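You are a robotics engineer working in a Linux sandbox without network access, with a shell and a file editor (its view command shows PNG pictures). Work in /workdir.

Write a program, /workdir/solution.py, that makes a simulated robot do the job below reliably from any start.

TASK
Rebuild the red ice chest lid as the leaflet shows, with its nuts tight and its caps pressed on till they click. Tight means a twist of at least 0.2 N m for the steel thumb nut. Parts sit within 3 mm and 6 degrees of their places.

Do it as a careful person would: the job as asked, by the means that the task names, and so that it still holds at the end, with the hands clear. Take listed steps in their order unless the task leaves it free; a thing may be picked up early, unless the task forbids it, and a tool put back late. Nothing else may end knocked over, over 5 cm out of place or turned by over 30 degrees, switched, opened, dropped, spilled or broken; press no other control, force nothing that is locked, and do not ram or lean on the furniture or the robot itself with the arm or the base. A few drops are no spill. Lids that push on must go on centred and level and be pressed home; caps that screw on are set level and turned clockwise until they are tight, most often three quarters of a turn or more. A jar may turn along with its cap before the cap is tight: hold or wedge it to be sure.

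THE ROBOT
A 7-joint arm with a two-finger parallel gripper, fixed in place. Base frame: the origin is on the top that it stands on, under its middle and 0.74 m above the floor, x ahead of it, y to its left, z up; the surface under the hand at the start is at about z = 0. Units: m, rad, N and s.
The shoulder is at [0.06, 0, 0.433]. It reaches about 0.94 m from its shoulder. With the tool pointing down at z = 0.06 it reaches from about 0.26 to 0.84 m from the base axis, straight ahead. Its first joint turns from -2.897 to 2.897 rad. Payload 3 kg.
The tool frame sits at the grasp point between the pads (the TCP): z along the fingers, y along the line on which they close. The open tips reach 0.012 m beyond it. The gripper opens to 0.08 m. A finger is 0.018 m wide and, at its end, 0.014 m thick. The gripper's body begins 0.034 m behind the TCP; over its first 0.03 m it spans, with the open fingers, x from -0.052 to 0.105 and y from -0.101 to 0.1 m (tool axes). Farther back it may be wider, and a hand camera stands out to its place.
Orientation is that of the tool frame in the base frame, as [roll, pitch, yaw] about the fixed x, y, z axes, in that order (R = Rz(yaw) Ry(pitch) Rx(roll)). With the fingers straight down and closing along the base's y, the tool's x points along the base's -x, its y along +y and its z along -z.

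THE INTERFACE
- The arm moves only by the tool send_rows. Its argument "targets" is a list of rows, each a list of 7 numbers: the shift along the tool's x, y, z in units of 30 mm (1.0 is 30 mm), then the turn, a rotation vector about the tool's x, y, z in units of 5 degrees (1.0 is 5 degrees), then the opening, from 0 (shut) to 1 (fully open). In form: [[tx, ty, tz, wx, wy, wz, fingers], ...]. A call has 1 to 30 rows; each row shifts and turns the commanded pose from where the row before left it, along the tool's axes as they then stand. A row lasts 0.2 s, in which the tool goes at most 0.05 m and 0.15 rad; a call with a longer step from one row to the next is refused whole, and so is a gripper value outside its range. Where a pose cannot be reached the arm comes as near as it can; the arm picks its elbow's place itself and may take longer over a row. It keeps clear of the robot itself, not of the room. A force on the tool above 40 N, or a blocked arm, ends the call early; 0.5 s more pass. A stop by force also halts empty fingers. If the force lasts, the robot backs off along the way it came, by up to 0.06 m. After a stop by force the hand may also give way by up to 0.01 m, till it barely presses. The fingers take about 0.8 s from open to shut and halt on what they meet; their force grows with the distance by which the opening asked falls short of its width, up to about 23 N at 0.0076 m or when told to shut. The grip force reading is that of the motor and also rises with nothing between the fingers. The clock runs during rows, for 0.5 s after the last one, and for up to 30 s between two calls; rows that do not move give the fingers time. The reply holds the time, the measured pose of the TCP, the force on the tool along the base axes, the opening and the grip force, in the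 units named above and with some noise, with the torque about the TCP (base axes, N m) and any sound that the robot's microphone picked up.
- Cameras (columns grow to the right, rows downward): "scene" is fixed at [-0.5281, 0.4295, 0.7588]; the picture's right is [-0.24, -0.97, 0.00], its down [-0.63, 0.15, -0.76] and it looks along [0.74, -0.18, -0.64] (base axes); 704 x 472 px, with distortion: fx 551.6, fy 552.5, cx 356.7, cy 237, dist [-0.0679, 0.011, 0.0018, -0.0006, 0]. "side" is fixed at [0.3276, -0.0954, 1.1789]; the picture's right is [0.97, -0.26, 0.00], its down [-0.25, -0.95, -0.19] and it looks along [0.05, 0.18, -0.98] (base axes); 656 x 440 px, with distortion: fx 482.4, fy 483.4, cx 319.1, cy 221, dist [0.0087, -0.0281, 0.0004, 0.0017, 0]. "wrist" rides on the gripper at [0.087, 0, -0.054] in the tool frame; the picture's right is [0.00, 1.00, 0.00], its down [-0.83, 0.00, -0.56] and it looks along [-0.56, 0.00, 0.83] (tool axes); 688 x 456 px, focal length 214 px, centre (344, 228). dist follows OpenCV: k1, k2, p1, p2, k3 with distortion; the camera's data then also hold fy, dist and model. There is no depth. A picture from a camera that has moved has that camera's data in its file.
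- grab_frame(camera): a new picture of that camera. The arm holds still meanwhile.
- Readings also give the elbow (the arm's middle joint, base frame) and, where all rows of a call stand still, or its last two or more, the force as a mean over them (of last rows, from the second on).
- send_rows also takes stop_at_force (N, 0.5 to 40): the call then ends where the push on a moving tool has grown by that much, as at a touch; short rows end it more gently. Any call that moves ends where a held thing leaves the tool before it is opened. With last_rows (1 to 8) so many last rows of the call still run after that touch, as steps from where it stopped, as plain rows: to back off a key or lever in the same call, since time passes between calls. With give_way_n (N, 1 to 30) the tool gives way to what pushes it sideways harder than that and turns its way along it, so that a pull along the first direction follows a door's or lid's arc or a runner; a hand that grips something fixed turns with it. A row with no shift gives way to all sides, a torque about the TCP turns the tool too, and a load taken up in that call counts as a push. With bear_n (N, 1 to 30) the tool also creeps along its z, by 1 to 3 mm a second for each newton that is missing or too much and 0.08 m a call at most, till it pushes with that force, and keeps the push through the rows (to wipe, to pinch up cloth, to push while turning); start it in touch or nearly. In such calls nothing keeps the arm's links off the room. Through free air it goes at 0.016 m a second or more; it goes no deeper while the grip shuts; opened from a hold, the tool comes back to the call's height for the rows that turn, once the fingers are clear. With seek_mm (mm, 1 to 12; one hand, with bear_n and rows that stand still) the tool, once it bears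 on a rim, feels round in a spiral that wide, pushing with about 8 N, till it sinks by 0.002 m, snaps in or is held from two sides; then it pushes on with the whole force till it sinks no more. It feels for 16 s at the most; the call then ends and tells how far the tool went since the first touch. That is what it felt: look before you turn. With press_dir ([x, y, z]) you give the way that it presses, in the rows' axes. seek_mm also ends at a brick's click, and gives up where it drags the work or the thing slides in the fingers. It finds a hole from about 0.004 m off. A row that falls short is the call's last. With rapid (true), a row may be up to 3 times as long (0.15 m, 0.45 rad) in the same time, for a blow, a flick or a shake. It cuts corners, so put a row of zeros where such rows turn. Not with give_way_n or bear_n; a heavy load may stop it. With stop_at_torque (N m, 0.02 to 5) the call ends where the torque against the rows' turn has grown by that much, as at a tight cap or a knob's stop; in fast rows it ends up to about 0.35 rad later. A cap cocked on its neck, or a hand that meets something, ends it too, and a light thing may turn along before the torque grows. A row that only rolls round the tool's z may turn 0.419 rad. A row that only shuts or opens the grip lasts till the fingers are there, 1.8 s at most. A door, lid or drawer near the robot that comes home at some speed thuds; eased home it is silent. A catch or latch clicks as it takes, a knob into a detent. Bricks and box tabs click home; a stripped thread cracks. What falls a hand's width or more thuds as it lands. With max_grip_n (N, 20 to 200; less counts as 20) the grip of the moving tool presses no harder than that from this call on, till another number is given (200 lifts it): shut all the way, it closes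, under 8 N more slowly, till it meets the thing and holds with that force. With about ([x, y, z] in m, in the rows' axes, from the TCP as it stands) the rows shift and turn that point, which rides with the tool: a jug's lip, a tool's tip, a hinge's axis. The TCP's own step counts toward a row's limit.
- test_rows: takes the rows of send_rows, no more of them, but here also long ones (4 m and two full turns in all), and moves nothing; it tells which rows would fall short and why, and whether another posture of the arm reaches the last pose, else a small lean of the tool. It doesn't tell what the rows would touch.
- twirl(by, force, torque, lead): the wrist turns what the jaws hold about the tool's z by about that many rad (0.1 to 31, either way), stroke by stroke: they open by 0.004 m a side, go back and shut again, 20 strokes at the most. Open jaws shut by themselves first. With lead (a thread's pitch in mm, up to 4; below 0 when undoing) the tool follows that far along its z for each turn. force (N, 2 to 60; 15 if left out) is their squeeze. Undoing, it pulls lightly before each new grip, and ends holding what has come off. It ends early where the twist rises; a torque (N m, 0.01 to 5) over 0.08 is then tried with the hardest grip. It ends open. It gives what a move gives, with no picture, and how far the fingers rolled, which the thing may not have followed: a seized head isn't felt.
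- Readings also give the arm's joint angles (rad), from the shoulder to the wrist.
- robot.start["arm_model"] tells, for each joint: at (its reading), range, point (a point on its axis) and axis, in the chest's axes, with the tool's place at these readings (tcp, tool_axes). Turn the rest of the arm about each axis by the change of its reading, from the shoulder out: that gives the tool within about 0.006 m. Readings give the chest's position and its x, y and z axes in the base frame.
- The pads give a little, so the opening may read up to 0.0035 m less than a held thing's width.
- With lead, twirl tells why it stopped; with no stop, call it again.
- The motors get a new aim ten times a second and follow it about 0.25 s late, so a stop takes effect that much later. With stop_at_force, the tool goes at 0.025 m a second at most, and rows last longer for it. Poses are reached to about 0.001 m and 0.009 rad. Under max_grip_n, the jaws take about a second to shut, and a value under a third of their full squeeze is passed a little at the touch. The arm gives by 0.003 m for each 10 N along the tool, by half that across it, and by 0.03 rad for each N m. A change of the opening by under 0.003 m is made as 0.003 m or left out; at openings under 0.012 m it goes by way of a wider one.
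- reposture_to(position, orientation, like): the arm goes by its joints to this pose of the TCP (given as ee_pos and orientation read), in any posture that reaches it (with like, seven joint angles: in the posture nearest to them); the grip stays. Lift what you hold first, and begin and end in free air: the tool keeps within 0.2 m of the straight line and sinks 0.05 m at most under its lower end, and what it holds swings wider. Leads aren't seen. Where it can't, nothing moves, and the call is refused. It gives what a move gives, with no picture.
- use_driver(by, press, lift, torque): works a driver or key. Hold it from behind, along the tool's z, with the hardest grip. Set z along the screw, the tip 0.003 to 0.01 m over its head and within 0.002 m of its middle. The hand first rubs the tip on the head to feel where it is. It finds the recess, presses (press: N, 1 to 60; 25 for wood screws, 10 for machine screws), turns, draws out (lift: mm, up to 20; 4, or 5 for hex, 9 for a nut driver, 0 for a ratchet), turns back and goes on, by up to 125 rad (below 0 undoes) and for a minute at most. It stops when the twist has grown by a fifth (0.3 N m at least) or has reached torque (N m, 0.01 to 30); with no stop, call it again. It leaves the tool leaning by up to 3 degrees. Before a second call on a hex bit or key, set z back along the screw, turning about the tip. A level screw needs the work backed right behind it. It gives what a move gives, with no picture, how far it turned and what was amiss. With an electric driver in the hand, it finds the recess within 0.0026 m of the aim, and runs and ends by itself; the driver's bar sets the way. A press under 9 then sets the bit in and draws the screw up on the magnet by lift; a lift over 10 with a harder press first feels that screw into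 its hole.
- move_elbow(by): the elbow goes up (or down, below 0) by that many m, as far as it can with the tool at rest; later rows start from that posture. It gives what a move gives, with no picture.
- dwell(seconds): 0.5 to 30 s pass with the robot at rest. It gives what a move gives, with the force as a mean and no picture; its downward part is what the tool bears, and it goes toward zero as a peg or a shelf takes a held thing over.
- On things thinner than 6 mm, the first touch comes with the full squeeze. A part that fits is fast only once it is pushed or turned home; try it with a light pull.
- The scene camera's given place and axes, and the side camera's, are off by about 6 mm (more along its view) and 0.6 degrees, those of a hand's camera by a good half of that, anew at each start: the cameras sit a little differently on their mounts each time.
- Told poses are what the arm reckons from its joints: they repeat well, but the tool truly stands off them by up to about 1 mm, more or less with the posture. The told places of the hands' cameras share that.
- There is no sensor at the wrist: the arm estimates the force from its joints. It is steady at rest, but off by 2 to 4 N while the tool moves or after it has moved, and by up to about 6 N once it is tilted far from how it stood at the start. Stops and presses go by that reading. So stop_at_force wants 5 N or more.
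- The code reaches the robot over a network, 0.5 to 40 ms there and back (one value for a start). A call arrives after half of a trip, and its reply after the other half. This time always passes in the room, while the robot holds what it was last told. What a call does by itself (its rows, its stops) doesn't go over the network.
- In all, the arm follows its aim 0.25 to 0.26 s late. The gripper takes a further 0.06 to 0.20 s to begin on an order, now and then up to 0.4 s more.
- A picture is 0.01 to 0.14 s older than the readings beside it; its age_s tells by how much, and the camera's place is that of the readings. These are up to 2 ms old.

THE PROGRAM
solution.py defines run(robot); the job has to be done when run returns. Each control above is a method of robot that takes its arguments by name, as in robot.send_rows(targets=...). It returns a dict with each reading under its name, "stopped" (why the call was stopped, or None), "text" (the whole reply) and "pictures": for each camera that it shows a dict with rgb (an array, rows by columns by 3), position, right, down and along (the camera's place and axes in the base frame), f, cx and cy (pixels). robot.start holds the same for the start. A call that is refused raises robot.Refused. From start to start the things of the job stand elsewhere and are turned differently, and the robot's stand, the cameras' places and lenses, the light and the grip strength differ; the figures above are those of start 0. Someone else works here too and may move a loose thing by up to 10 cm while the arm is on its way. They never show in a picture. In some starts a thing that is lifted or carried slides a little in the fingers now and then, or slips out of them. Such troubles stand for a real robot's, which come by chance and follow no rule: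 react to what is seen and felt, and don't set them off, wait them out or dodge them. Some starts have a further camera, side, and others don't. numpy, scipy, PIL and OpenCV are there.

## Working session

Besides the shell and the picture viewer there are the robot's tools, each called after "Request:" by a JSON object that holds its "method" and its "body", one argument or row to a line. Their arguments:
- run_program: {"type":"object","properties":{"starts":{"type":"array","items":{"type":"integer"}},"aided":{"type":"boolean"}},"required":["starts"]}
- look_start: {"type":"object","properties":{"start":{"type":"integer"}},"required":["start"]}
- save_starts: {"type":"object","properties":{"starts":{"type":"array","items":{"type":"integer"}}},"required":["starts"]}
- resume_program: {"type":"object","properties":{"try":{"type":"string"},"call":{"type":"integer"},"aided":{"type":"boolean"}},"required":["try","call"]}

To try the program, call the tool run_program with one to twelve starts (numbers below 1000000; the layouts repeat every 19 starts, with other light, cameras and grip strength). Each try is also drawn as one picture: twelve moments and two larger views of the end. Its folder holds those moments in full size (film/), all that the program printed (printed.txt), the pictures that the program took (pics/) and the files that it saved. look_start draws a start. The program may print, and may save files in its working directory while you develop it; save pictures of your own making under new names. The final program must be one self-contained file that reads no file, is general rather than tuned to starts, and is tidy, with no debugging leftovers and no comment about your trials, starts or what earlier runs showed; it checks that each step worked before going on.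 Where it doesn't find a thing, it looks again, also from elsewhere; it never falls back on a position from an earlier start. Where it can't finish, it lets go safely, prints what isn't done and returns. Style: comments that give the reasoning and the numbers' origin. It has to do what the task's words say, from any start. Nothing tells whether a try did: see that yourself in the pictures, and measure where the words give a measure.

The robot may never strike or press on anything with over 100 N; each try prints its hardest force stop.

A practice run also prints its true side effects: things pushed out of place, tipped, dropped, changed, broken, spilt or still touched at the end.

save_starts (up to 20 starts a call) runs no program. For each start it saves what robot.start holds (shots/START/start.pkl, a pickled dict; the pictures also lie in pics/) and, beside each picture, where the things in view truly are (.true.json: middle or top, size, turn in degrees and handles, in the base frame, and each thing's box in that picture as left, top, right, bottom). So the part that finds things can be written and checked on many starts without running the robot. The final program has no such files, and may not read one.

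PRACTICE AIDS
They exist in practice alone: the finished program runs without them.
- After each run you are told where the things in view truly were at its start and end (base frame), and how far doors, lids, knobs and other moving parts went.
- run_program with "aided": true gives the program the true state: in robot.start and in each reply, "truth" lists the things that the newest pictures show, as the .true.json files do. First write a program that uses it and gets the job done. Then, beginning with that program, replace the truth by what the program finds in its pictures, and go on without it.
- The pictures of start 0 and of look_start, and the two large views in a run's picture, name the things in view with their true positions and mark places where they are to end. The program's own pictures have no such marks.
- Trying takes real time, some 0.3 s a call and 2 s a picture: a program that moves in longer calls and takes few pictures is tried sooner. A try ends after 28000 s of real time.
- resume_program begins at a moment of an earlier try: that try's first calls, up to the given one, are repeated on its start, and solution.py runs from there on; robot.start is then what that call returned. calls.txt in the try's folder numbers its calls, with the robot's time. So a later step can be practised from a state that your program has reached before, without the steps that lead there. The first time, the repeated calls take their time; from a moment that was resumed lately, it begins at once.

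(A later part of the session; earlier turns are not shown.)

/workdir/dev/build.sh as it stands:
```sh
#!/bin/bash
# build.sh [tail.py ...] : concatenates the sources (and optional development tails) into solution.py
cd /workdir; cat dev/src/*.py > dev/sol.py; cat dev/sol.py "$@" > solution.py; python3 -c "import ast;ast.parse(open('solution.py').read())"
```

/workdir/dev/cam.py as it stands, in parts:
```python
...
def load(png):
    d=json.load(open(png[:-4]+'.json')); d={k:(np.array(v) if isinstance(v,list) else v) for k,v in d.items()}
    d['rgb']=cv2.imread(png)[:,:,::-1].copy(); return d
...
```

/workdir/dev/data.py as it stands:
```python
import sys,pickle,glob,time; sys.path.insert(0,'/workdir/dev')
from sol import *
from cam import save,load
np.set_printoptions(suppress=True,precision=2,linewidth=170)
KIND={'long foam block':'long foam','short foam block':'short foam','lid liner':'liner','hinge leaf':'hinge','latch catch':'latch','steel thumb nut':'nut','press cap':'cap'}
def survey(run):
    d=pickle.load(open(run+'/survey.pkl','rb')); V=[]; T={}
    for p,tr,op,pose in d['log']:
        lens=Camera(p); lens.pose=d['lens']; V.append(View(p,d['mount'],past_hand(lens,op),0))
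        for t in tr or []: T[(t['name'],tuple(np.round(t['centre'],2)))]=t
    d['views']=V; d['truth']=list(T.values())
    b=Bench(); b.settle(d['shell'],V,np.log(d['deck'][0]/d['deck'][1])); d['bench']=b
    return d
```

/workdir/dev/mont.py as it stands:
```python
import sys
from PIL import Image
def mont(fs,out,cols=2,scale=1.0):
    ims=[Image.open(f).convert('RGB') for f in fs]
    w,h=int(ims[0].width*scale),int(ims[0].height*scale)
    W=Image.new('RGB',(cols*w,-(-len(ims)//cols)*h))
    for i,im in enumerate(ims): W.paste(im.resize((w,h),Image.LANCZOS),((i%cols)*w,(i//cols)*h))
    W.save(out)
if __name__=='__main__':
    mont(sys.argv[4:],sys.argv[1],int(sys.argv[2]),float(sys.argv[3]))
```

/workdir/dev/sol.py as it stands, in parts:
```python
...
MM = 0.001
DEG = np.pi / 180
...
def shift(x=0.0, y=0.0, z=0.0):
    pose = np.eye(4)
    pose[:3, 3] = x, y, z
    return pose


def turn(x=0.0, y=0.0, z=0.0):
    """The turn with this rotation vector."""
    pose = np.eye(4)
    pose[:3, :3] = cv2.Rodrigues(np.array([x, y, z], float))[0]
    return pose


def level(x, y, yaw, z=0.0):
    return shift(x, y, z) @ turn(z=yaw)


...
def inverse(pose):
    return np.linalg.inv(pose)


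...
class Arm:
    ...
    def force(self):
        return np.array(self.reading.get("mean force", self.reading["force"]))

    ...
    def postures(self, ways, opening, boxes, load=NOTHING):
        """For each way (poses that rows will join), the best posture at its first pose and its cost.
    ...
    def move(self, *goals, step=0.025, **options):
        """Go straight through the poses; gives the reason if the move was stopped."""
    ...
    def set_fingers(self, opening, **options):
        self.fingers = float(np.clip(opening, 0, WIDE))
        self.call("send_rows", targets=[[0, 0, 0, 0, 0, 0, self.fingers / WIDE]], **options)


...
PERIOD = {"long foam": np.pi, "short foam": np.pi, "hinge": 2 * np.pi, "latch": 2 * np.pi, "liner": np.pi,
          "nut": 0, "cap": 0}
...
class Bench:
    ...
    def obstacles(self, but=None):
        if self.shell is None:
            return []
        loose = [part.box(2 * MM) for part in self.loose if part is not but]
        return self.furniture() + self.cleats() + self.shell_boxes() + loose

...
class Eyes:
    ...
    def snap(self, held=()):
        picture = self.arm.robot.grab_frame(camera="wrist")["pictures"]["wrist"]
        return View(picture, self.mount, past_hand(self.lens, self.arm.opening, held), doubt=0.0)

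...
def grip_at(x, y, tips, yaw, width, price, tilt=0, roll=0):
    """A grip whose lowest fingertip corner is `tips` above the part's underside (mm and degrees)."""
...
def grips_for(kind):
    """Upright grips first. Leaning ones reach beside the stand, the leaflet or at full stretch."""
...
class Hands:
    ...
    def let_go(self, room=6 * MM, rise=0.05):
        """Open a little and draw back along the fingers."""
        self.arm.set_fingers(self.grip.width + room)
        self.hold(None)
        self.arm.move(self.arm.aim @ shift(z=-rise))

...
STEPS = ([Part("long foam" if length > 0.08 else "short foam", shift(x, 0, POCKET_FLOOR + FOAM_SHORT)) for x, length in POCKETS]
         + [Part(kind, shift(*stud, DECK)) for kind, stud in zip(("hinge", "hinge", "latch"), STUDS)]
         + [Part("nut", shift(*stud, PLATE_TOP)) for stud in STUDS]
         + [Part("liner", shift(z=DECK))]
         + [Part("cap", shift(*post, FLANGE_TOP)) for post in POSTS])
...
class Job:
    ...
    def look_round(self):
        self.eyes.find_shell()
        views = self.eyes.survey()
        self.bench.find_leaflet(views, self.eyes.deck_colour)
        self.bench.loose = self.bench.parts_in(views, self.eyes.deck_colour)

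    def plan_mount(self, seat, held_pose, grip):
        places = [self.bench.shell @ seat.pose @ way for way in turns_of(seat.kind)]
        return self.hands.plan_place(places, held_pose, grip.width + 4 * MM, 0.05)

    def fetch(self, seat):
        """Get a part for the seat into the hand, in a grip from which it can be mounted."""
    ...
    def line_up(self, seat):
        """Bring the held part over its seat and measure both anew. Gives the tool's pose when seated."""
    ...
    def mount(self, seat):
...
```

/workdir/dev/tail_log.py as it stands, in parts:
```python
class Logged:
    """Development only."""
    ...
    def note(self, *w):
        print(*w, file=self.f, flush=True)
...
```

```bash
cd /workdir && cat > dev/t_feas.py <<'EOF'
from data import *
class R:
    class Refused(Exception): pass
def world(n,pose):
    r=R(); r.start=pickle.load(open(f'/workdir/shots/{n}/start.pkl','rb'))
    job=Job(r); b=job.bench; b.frame=b.nest=b.shell=level(pose[0],pose[1],pose[2]*DEG); b.bounds=[0.62,-0.375,0.43]; b.leaflet=b.frame@shift(y=0.237)
    return job
LAY={0:(0.21,0.26,0),1:(0.39,-0.26,180),2:(0.438,-0.071,-45),8:(0.403,-0.035,-45),10:(0.26,-0.31,-90),18:(0.26,-0.26,-90),3:(0.01,0.26,0),5:(0.19,0.177,-45),6:(0.26,0.09,-90),7:(0.26,-0.01,-90)}
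if __name__=='__main__':
  for n,pose in LAY.items():
    job=world(n,pose); print('layout',n,pose)
    for seat in STEPS:
        grips=grips_for(seat.kind)
        if not PERIOD[seat.kind]:
            out=[]
            for tilt in (0,15,-15,30,43):
                g=grip_at(0,0,9 if seat.kind=='nut' else 5,0,24,0,tilt)
                ways=[[shift(z=up)@job.bench.shell@seat.pose@turn(z=a*DEG)@g.pose for up in (0.02,0)] for a in range(0,360,10)]
                q,c=job.arm.postures(ways,0.033 if seat.kind=='nut' else 0.024,job.bench.obstacles())
                out.append(f"{tilt}:"+''.join('#' if np.isfinite(x) else '.' for x in c))
                if np.isfinite(c).all(): break
            print('  ',seat.kind,' '.join(out))
        else:
            ok=[g for g in grips if job.plan_mount(seat,inverse(g.pose),g)]
            print('  ',seat.kind,len(ok),'of',len(grips),'best price',min([g.price for g in ok],default=None))
        job.bench.mounted.append(seat)
EOF
cd dev && time python3 t_feas.py
```

```text
layout 0 (0.21, 0.26, 0)
   long foam 2 of 78 best price 0.3333333333333333
   short foam 6 of 88 best price 0.0
   short foam 8 of 88 best price 0.0
   long foam 6 of 78 best price 0.0
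   hinge 47 of 50 best price 0.08333333333333333
   hinge 48 of 50 best price 0.08333333333333333
   latch 5 of 30 best price 1.5
   nut 0:####################################
   nut 0:####################################
   nut 0:#####.............................## 15:................########............ -15:######............................## 30:...............##########........... 43:..............############..........
   liner 30 of 30 best price 0.0
   cap 0:.................................... 15:.................................... -15:.................................... 30:.................................... 43:....................................
   cap 0:.................................... 15:.................................... -15:.................................... 30:.................................... 43:....................................
   cap 0:##...............###...............# 15:##................#................# -15:#................###................ 30:###.............#####.............## 43:###.............#####............###
   cap 0:##...............###...............# 15:##................#................# -15:#................###................ 30:###.............#####.............## 43:####............#####..............#
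layout 1 (0.39, -0.26, 180)
   long foam 6 of 78 best price 0.0
   short foam 8 of 88 best price 0.0
   short foam 8 of 88 best price 0.0
   long foam 6 of 78 best price 0.0
   hinge 48 of 50 best price 0.08333333333333333
   hinge 48 of 50 best price 0.08333333333333333
   latch 28 of 30 best price 0.08333333333333333
   nut 0:####################################
   nut 0:####################################
   nut 0:####################################
   liner 30 of 30 best price 0.0
   cap 0:##...............###...............# 15:#................###................ -15:##................#................# 30:###.............#####.............## 43:###............#######............##
   cap 0:##...............###...............# 15:#................###................ -15:##................#................# 30:###.............#####.............## 43:###............#####..............##
   cap 0:##...............###...............# 15:##................#................# -15:#................###................ 30:###.............#####.............## 43:####............#####............###
   cap 0:##...............###...............# 15:##................#................# -15:#................###................ 30:###.............#####.............## 43:####............#####..............#
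layout 2 (0.438, -0.071, -45)
   long foam 6 of 78 best price 0.0
   short foam 8 of 88 best price 0.0
   short foam 8 of 88 best price 0.0
   long foam 6 of 78 best price 0.0
   hinge 48 of 50 best price 0.08333333333333333
   hinge 48 of 50 best price 0.08333333333333333
   latch 28 of 30 best price 0.08333333333333333
   nut 0:####################################
   nut 0:####################################
   nut 0:####################################
   liner 30 of 30 best price 0.0
   cap 0:##...............###...............# 15:#................###................ -15:##................#................# 30:###.............#####.............## 43:###............#######............##
   cap 0:##...............###...............# 15:#................###................ -15:##................#................# 30:###.............#####.............## 43:###............#####..............##
   cap 0:##...............###...............# 15:##................#................# -15:#................###................ 30:###.............#####.............## 43:##..............#####............###
   cap 0:##...............###...............# 15:##................#................# -15:#................###................ 30:###.............#####.............## 43:###.............#####..............#
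layout 8 (0.403, -0.035, -45)
   long foam 6 of 78 best price 0.0
   short foam 8 of 88 best price 0.0
   short foam 8 of 88 best price 0.0
   long foam 6 of 78 best price 0.0
   hinge 48 of 50 best price 0.08333333333333333
   hinge 48 of 50 best price 0.08333333333333333
   latch 28 of 30 best price 0.08333333333333333
   nut 0:####################################
   nut 0:####################################
   nut 0:####################################
   liner 30 of 30 best price 0.0
   cap 0:##...............###...............# 15:#................###................ -15:##................#................# 30:###.............#####.............## 43:###............#######............##
   cap 0:##...............###...............# 15:#................###................ -15:##................#................# 30:###.............#####.............## 43:###............#####..............##
   cap 0:##...............###...............# 15:##................#................# -15:#................###................ 30:###.............#####.............## 43:##..............#####............###
   cap 0:##...............###...............# 15:##................#................# -15:#................###................ 30:###.............#####.............## 43:###.............#####..............#
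layout 10 (0.26, -0.31, -90)
   long foam 6 of 78 best price 0.0
   short foam 8 of 88 best price 0.0
   short foam 8 of 88 best price 0.0
   long foam 6 of 78 best price 0.0
   hinge 48 of 50 best price 0.08333333333333333
   hinge 48 of 50 best price 0.08333333333333333
   latch 28 of 30 best price 0.08333333333333333
   nut 0:####################################
   nut 0:####################################
   nut 0:####################################
   liner 30 of 30 best price 0.0
   cap 0:##...............###...............# 15:#................###................ -15:##................#................# 30:.##.............#####............... 43:...............#######..............
   cap 0:##...............###...............# 15:#................###................ -15:##................#................# 30:###.............#####.............## 43:###............#####..............##
   cap 0:##...............###...............# 15:##................#................# -15:#................###................ 30:###.............#####.............## 43:##..............#####............###
   cap 0:##...............###...............# 15:##................#................# -15:#................###................ 30:###.............#####.............## 43:###.............#####..............#
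layout 18 (0.26, -0.26, -90)
   long foam 6 of 78 best price 0.0
   short foam 8 of 88 best price 0.0
   short foam 8 of 88 best price 0.0
   long foam 6 of 78 best price 0.0
   hinge 48 of 50 best price 0.08333333333333333
   hinge 48 of 50 best price 0.08333333333333333
   latch 28 of 30 best price 0.08333333333333333
   nut 0:####################################
   nut 0:####################################
   nut 0:####################################
   liner 30 of 30 best price 0.0
   cap 0:.................................... 15:.................................... -15:.................................... 30:...................##............... 43:..................####..............
   cap 0:##...............###...............# 15:#................###................ -15:##................#................# 30:###.............#####.............## 43:###............#####..............##
   cap 0:##...............###...............# 15:##................#................# -15:#................###................ 30:###.............#####.............## 43:##..............#####............###
   cap 0:##...............###...............# 15:##................#................# -15:#................###................ 30:###.............#####.............## 43:##..............#####..............#
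layout 3 (0.01, 0.26, 0)
   long foam 2 of 78 best price 0.3333333333333333
   short foam 2 of 88 best price 0.16666666666666666
   short foam 2 of 88 best price 0.16666666666666666
   long foam 2 of 78 best price 0.3333333333333333
   hinge 47 of 50 best price 0.08333333333333333
   hinge 47 of 50 best price 0.08333333333333333
   latch 0 of 30 best price None
   nut 0:####################################
   nut 0:####################################
   nut 0:.................................... 15:.................................... -15:.................................... 30:.................................... 43:....................................
   liner 0 of 30 best price None
   cap 0:.................................... 15:.................................... -15:.................................... 30:.................................... 43:....................................
   cap 0:.................................... 15:.................................... -15:.................................... 30:.................................... 43:....................................
   cap 0:.................................... 15:.................................... -15:.................................... 30:.................................... 43:....................................
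   cap 0:.................................... 15:.................................... -15:.................................... 30:....................#............... 43:...................##...............
layout 5 (0.19, 0.177, -45)
   long foam 0 of 78 best price None
   short foam 0 of 88 best price None
   short foam 0 of 88 best price None
   long foam 6 of 78 best price 0.0
   hinge 28 of 50 best price 0.08333333333333333
   hinge 46 of 50 best price 0.08333333333333333
   latch 0 of 30 best price None
   nut 0:.....#############.....####....##### 15:......###########.....############## -15:....##############......##.....####. 30:#......#########.....############### 43:##.......#...#.......###############
   nut 0:####################################
   nut 0:.................................... 15:.................................... -15:.................................... 30:.................................... 43:....................................
   liner 0 of 30 best price None
   cap 0:.................................... 15:.................................... -15:.................................... 30:.................................... 43:....................................
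   cap 0:.................#.................# 15:.................................... -15:.................................... 30:#.................................## 43:##................................##
   cap 0:##...............###...............# 15:##................#................# -15:#................##................. 30:.##.............#####............... 43:................#####...............
   cap 0:##...............###...............# 15:##................#................# -15:#................###................ 30:###.............#####.............## 43:####............#####..............#
layout 6 (0.26, 0.09, -90)
   long foam 6 of 78 best price 0.0
   short foam 6 of 88 best price 0.0
   short foam 6 of 88 best price 0.0
   long foam 6 of 78 best price 0.0
   hinge 48 of 50 best price 0.08333333333333333
   hinge 46 of 50 best price 0.08333333333333333
   latch 3 of 30 best price 1.4583333333333333
   nut 0:####################################
   nut 0:####################################
   nut 0:.................................... 15:..........................##........ -15:.................................... 30:..........................###....... 43:.........................#####......
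   liner 18 of 30 best price 0.0
   cap 0:.................................... 15:.................................... -15:.................................... 30:#.................................## 43:#.................................##
   cap 0:##...............###...............# 15:#................###................ -15:##................#................# 30:###.............#####.............## 43:###............#####..............##
   cap 0:.................................... 15:.................................... -15:.................................... 30:.................................... 43:....................................
   cap 0:##...............###...............# 15:##................#................# -15:#................###................ 30:###.............#####.............## 43:####............#####..............#
layout 7 (0.26, -0.01, -90)
   long foam 6 of 78 best price 0.0
   short foam 6 of 88 best price 0.0
   short foam 6 of 88 best price 0.0
   long foam 6 of 78 best price 0.0
   hinge 48 of 50 best price 0.08333333333333333
   hinge 48 of 50 best price 0.08333333333333333
   latch 0 of 30 best price None
   nut 0:####################################
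   nut 0:####################################
   nut 0:.................................... 15:.................................... -15:.................................... 30:.................................... 43:.........................#####......
   liner 18 of 30 best price 0.0
   cap 0:.................................... 15:.................................... -15:.................................... 30:.................................... 43:....................................
   cap 0:##...............###...............# 15:#................###................ -15:##................#................# 30:###.............#####.............## 43:###............#####..............##
   cap 0:.................................... 15:.................................... -15:.................................... 30:..................###............... 43:..................###...............
   cap 0:##...............###...............# 15:##................#................# -15:#................###................ 30:###.............#####.............## 43:####............#####..............#
real	1m10.855s
user	1m10.614s
sys	0m0.229s
```

```bash
cd /workdir && grep -h "REFUSED" runs/*/log.txt | cut -c1-420 | head -20; grep -h -i "out of reach" runs/*/printed.txt runs/*/log.txt | cut -c1-300 | head -5; cat runs/006_start7/solution.py | sed -n 1,200p | grep -n -i -B2 -A8 "test_rows" | head -50; grep -l -i "rib\|shell" runs/00[3-7]*/solution.py; tail -32 runs/005_start17/printed.txt | cut -c1-250
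```

```text
47 reposture_to {'position': [-0.106, -0.128, 0.24], 'like': [-1.113, -0.334, -1.148, 2.835, 2.516, -0.536, -0.636], 'orientation': [3.142, 0.0, -1.047]} REFUSED it found no way there; nothing moved
59 reposture_to {'position': [-0.106, -0.128, 0.24], 'like': [-1.113, -0.334, -1.148, 2.835, 2.516, -0.536, -0.636], 'orientation': [3.142, 0.0, -1.047]} REFUSED it found no way there; nothing moved
8 reposture_to {'position': [0.177, 0.202, 0.183], 'like': [2.303, -0.516, -1.388, 2.997, -1.185, 0.903, -0.039], 'orientation': [-3.139, -0.345, -1.047]} REFUSED it found no way there; nothing moved
44 reposture_to {'position': [0.229, -0.131, 0.222], 'like': [0.506, -1.111, -1.391, 2.997, -1.206, 1.472, -2.824], 'orientation': [3.142, 0.349, 0.0]} REFUSED it found no way there; nothing moved
47 reposture_to {'position': [0.289, -0.063, 0.214], 'like': [-2.396, 0.454, 1.271, 2.95, -2.431, -0.136, -2.376], 'orientation': [3.142, -0.524, 0.524]} REFUSED it found no way there; nothing moved
out of reach, approached as far as the arm can: row 1
out of reach, approached as far as the arm can: row 1
38-            rows.append([*(R0.T@(p-p0)/0.03),*(Rot.from_matrix(R0.T@R).as_rotvec()/np.radians(5)),0.3]); p0,R0=p,R
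39-        t=time.time()
40:        return robot.test_rows(targets=[[float(v) for v in r] for r in rows])['text']
41-    def ori(yaw,tilt): return down(np.radians(yaw))@Rot.from_euler('y',np.radians(tilt)).as_matrix()
42-    for (x,y,z,yaw,tilt) in [(0.21,0.183,0.05,180,0),(0.21,0.183,0.05,0,0),(0.21,0.183,0.05,15,0),(0.21,0.183,0.05,-15,0),(0.21,0.183,0.05,30,0),(0.21,0.183,0.05,-30,0),(0.21,0.183,0.05,45,0),(0.21,0.183,0.05,90,0),
43-        (0.25,0.183,0.05,90,0),(0.26,0.183,0.05,90,0),(0.27,0.183,0.05,90,0),(0.28,0.183,0.05,90,0),
44-        (0.26,0,0.05,90,0),(0.27,0,0.05,90,0),(0.28,0,0.05,90,0),(0.30,0,0.05,90,0),(0.26,0.09,0.05,90,0),(0.26,0,0.05,180,0),(0.26,0,0.05,10,0),(0.24,0,0.05,10,0),(0.22,0,0.05,10,0),(0.2,0,0.05,10,0),(0.184,0,0.05,10,0),
45-        (0.184,0,0.04,10,-20),(0.184,0,0.04,10,20),(0.184,0,0.04,180,-45),(0.184,0,0.04,180,45),(0.171,-0.055,0.015,180,45),(0.171,-0.055,0.015,180,-45),(0.171,-0.055,0.015,180,60),(0.171,-0.055,0.015,180,-60),
46-        (0.08,0.228,0.05,90,0),(0.08,0.228,0.05,90,20),(0.08,0.228,0.05,90,-20),(0.08,0.228,0.05,270,30),(0.08,0.228,0.05,270,-30),(0.08,0.25,0.05,90,0),(0.08,0.26,0.05,90,0),(0.08,0.27,0.05,90,0),(0.08,0.28,0.05,90,0),
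47-        (0.89,0,0.013,180,0),(0.89,0,0.013,180,20),(0.89,0,0.013,180,-20),(0.85,0,0.013,180,0),(0.82,0,0.013,180,0)]:
48-        R=ori(yaw,tilt); P=np.array([x,y,z])
runs/005_start17/solution.py
[0.2003, -0.5205, 0.0123] [-1.0, 3.4, 12.0]
go [ 0.2  -0.52  0.12] err [-0.2  1.4 -4.2] [-0.26 -0.11 -0.03] None [-1.67, 0.602, 0.309, 2.206, -0.473, 0.387, -0.972] 108.3 []
go [ 0.26 -0.31  0.12] err [-0.5 -0.8  1.7] [-0.21  0.   -0.09] None [-1.319, 0.339, 0.168, 2.73, -0.654, 0.094, -0.506] 110.1 []
go [ 0.26  -0.31   0.026] err [-0.4  0.8 -0.9] [ 0.49  0.11 -0.02] None [-0.99, 0.702, -0.15, 2.567, -0.726, -0.15, -0.384] 114.5 []
t: 115.6
ee_pos: [0.2595, -0.3093, 0.0251]
orientation: [3.136, -0.002, -3.141]
force: [0.7, 0.2, 1.0]
mean force: [0.83, -0.39, 1.41]
ft_torque: [0.04, 0.0, -0.13]
opening: 0.0159
gripper_force: 23.9
joint angles: [-0.979, 0.702, -0.157, 2.567, -0.724, -0.155, -0.382]
elbow: [0.1979, -0.2278, 0.622]
joints allow a turn about the tool's z of: [4.189, -3.84]
chest position: [0.0, 0.0, 0.433]
chest axes: [[1.0, 0.0, 0.0], [0.0, 1.0, 0.0], [0.0, 0.0, 1.0]]
go [ 0.26  -0.31   0.045] err [-0.1 -0.2 -0.2] [ 0.02 -0.   -0.03] None [-1.012, 0.628, -0.133, 2.604, -0.735, -0.115, -0.387] 118.1 []
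t: 118.1
ee_pos: [0.2599, -0.3102, 0.0448]
orientation: [-3.142, 0.0, 3.141]
force: [1.1, -0.6, -6.2]
ft_torque: [0.25, 0.06, -0.15]
opening: 0.0159
gripper_force: 24.3
joint angles: [-1.012, 0.628, -0.133, 2.604, -0.735, -0.115, -0.387]
elbow: [0.184, -0.2191, 0.6409]
joints allow a turn about the tool's z of: [4.189, -3.84]
chest position: [0.0, 0.0, 0.433]
chest axes: [[1.0, 0.0, -0.0001], [0.0, 1.0, 0.0001], [0.0001, -0.0001, 1.0]]
go [ 0.26  -0.31   0.026] err [ 0.3 -0.6 -0.3] [ 0.02 -0.   -0.03] None [-0.972, 0.702, -0.164, 2.567, -0.723, -0.161, -0.382] 120.8 []
go [ 0.26 -0.31  0.12] err [-0.4  0.4  0. ] [-0.09  0.   -0.03] None [-1.319, 0.344, 0.168, 2.728, -0.66, 0.093, -0.504] 123.1 []
```

```bash
cd /workdir && cat > dev/x_cap.py <<'EOF'
def run(robot):
    robot = Logged(robot); job = Job(robot); arm, hands = job.arm, job.hands
    def truth():
        note([(t["name"], t["centre"], t["yaw"], t["tilt"], t["foot_top_z"]) for t in arm.reading["truth"] if ("cap" in t["name"] and t["centre"][2] > 0.02) or "liner" in t["name"]])
    job.look_round()
    job.mount(STEPS[10])
    r = robot.test_rows(targets=[[0, 0, 0, 0, 0, 4, 1]] * 20); print(r)
    r = robot.test_rows(targets=[[0, 0, 0, 0, 0, 1, 1]]); print(r)
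    for k, seat in enumerate(STEPS[12:15]):
        job.fetch(seat)
        goal = job.line_up(seat)
        if k == 2: goal = shift(0.002, 0, 0) @ goal
        arm.move(shift(z=12 * MM) @ goal)
        for z in (range(11, -7, -1) if k != 1 else (10, 8, 6, 5)):
            arm.move(shift(z=z * MM) @ goal); note(z, (arm.pose[2, 3] - goal[2, 3]) / MM); truth()
            if arm.force[2] > 25: break
        hands.let_go(); truth()
        if k == 1:
            arm.set_fingers(0)
            top = shift(z=12 * MM) @ goal
            arm.move(shift(z=10 * MM) @ top)
            arm.move(shift(z=-8 * MM) @ top, step=0.002, stop_at_force=8); note((arm.pose[2, 3] - top[2, 3]) / MM); truth()
            arm.move(shift(z=-8 * MM) @ top, step=0.002, stop_at_force=20); note((arm.pose[2, 3] - top[2, 3]) / MM); truth()
            arm.move(shift(z=40 * MM) @ top)
        job.bench.mounted.append(seat); job.eyes.snap()
EOF
bash dev/build.sh dev/tail_log.py dev/x_cap.py
```

```text
(no output)
```

Request:
{"method": "run_program", "body": {
  "starts": [29],
  "aided": true
}}

```text
start 29: the program crashed; ended at 59 s after 33 calls; force stops 0; side effects: none; picture: runs/016_start29/film.png
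truly, at the start (base frame, m): long foam block middle [0.552, -0.597, 0.015], turned 84.0 degrees; short foam block middle [0.4, -0.209, 0.015], turned -6.0 degrees; short foam block middle [0.192, -0.555, 0.015], turned -174.0 degrees; long foam block middle [0.428, -0.315, 0.015], turned -13.0 degrees; lid liner middle [0.326, -0.054, 0.016], turned 2.0 degrees; hinge leaf middle [0.434, -0.66, 0.006], turned 102.0 degrees; hinge leaf middle [0.387, -0.568, 0.006], turned 154.0 degrees; latch catch middle [0.428, -0.453, 0.008], turned -84.0 degrees; steel thumb nut middle [0.28, -0.685, 0.009], turned -23.0 degrees; steel thumb nut middle [0.291, -0.51, 0.009], turned -67.0 degrees; steel thumb nut middle [0.066, -0.37, 0.009], turned 44.0 degrees; press cap middle [0.13, -0.573, 0.009], turned 70.0 degrees; press cap middle [0.103, -0.297, 0.009], turned 145.0 degrees; press cap middle [0.084, -0.596, 0.009], turned -153.0 degrees; press cap middle [0.141, -0.492, 0.009], turned 71.0 degrees; lid leaflet middle [0.593, -0.32, 0.133], turned -91.0 degrees
truly, at the end (base frame, m): long foam block middle [0.552, -0.597, 0.015], turned 84.0 degrees; short foam block middle [0.4, -0.209, 0.015], turned -6.0 degrees; short foam block middle [0.192, -0.555, 0.015], turned -174.0 degrees; long foam block middle [0.428, -0.315, 0.015], turned -13.0 degrees; lid liner middle [0.326, -0.056, 0.016], turned 4.0 degrees; hinge leaf middle [0.434, -0.66, 0.006], turned 102.0 degrees; hinge leaf middle [0.387, -0.568, 0.006], turned 154.0 degrees; latch catch middle [0.428, -0.453, 0.008], turned -84.0 degrees; steel thumb nut middle [0.28, -0.685, 0.009], turned -23.0 degrees; steel thumb nut middle [0.291, -0.51, 0.009], turned -67.0 degrees; steel thumb nut middle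 [0.066, -0.37, 0.009], turned 44.0 degrees; press cap middle [0.13, -0.573, 0.009], turned 70.0 degrees; press cap middle [0.103, -0.297, 0.009], turned 145.0 degrees; press cap middle [0.084, -0.596, 0.009], turned -153.0 degrees; press cap middle [0.141, -0.492, 0.009], turned 71.0 degrees; cracked corner middle [0.293, 0.169, 0.039], turned -90.0 degrees
Traceback (most recent call last):
  File "solution.py", line 1537, in run
    job.mount(STEPS[10])
    ~~~~~~~~~^^^^^^^^^^^
  File "solution.py", line 1473, in mount
    self.fetch(seat)
    ~~~~~~~~~~^^^^^^
  File "solution.py", line 1433, in fetch
    if hands.pick(part, plan):
       ~~~~~~~~~~^^^^^^^^^^^^
  File "solution.py", line 1320, in pick
    self.carefully(arm.move(shift(z=4 * MM) @ arm.aim, shift(z=4 * MM) @ arm.aim @ shift(z=-0.05)))
    ~~~~~~~~~~~~~~^^^^^^^^^^^^^^^^^^^^^^^^^^^^^^^^^^^^^^^^^^^^^^^^^^^^^^^^^^^^^^^^^^^^^^^^^^^^^^^^^
  File "solution.py", line 1338, in carefully
    raise Trouble(f"a move with the {self.held.kind} was stopped: {stopped}")
<run_path>.Trouble: a move with the liner was stopped: stopped in row 3: the held thing left the tool; the commanded pose is now the measured one
```

```bash
cd /workdir; tail -12 runs/016_start29/log.txt | cut -c1-330; python3 dev/mont.py /tmp/m.png 2 1.0 $(ls runs/016_start29/pics/*wrist.png | tail -2)
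```

```text
24 t40 reposture_to [0.379, -0.421, 0.239] -> [0.3798, -0.4207, 0.2391] F [0.9, 0.6, -1.3] T [-0.23, -0.05, 0.16] op 0.08 0.0 q [-0.91, 0.25, -0.01, 2.3, 0.0, 0.6, 0.13] 
25 grab_frame pic 10
26 t50 send_rows [0.0, 0.0, 0.0, 0.0, 0.0, 0.0, 31.4, 1] -> [0.3792, -0.4211, 0.2392] F [1.4, 0.63, -0.68] T [-0.22, 0.04, 0.15] op 0.0316 0.0 
27 t54 reposture_to [0.325, -0.054, 0.103] -> [0.3256, -0.0539, 0.1038] F [2.8, 0.4, -1.1] T [-0.02, 0.17, 0.03] op 0.0316 0.0 q [-0.5, 0.39, -0.02, 2.75, -1.84, -0.0, 1.28] 
28 grab_frame pic 11
# inspect liner {'liner': (0.76, 115)} [ 0.86 -0.19]
29 t55 send_rows [-0.8, -0.2, 50.0, 0.0, -0.0, 0.7, 31.4, 3] -> [0.3267, -0.0543, 0.0531] F [0.7, 2.2, 0.3] T [-0.24, 0.08, 0.0] op 0.0316 0.1 
30 t56 send_rows [0.0, -0.0, 25.0, 0.0, 0.0, 0.0, 31.4, 1] 6 -> [0.3266, -0.0546, 0.0288] F [1.3, 2.4, 1.2] T [-0.21, 0.21, 0.08] op 0.0316 0.1 
31 t57 send_rows [0.0, 0.0, 0.0, 0.0, 0.0, 0.0, 0.0, 1] -> [0.3266, -0.0546, 0.0288] F [1.45, 2.33, 0.62] T [-0.29, 0.6, 0.06] op 0.0177 39.0 
32 grab_frame pic 12
# held 0.87 59 [ 1.3  -0.27  0.24 -1.16] [0.42 0.07 0.16 2.56]
33 t59 send_rows [0.0, -0.0, -54.0, 0.0, 0.0, 0.0, 0.0, 3] -> [0.3264, -0.0547, 0.0822] F [2.1, 0.9, -2.9] T [-0.12, 0.17, 0.08] op 0.0 30.3 <<stopped in row 3: the held thing left the tool; the commanded pose is now the measured one>>
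```

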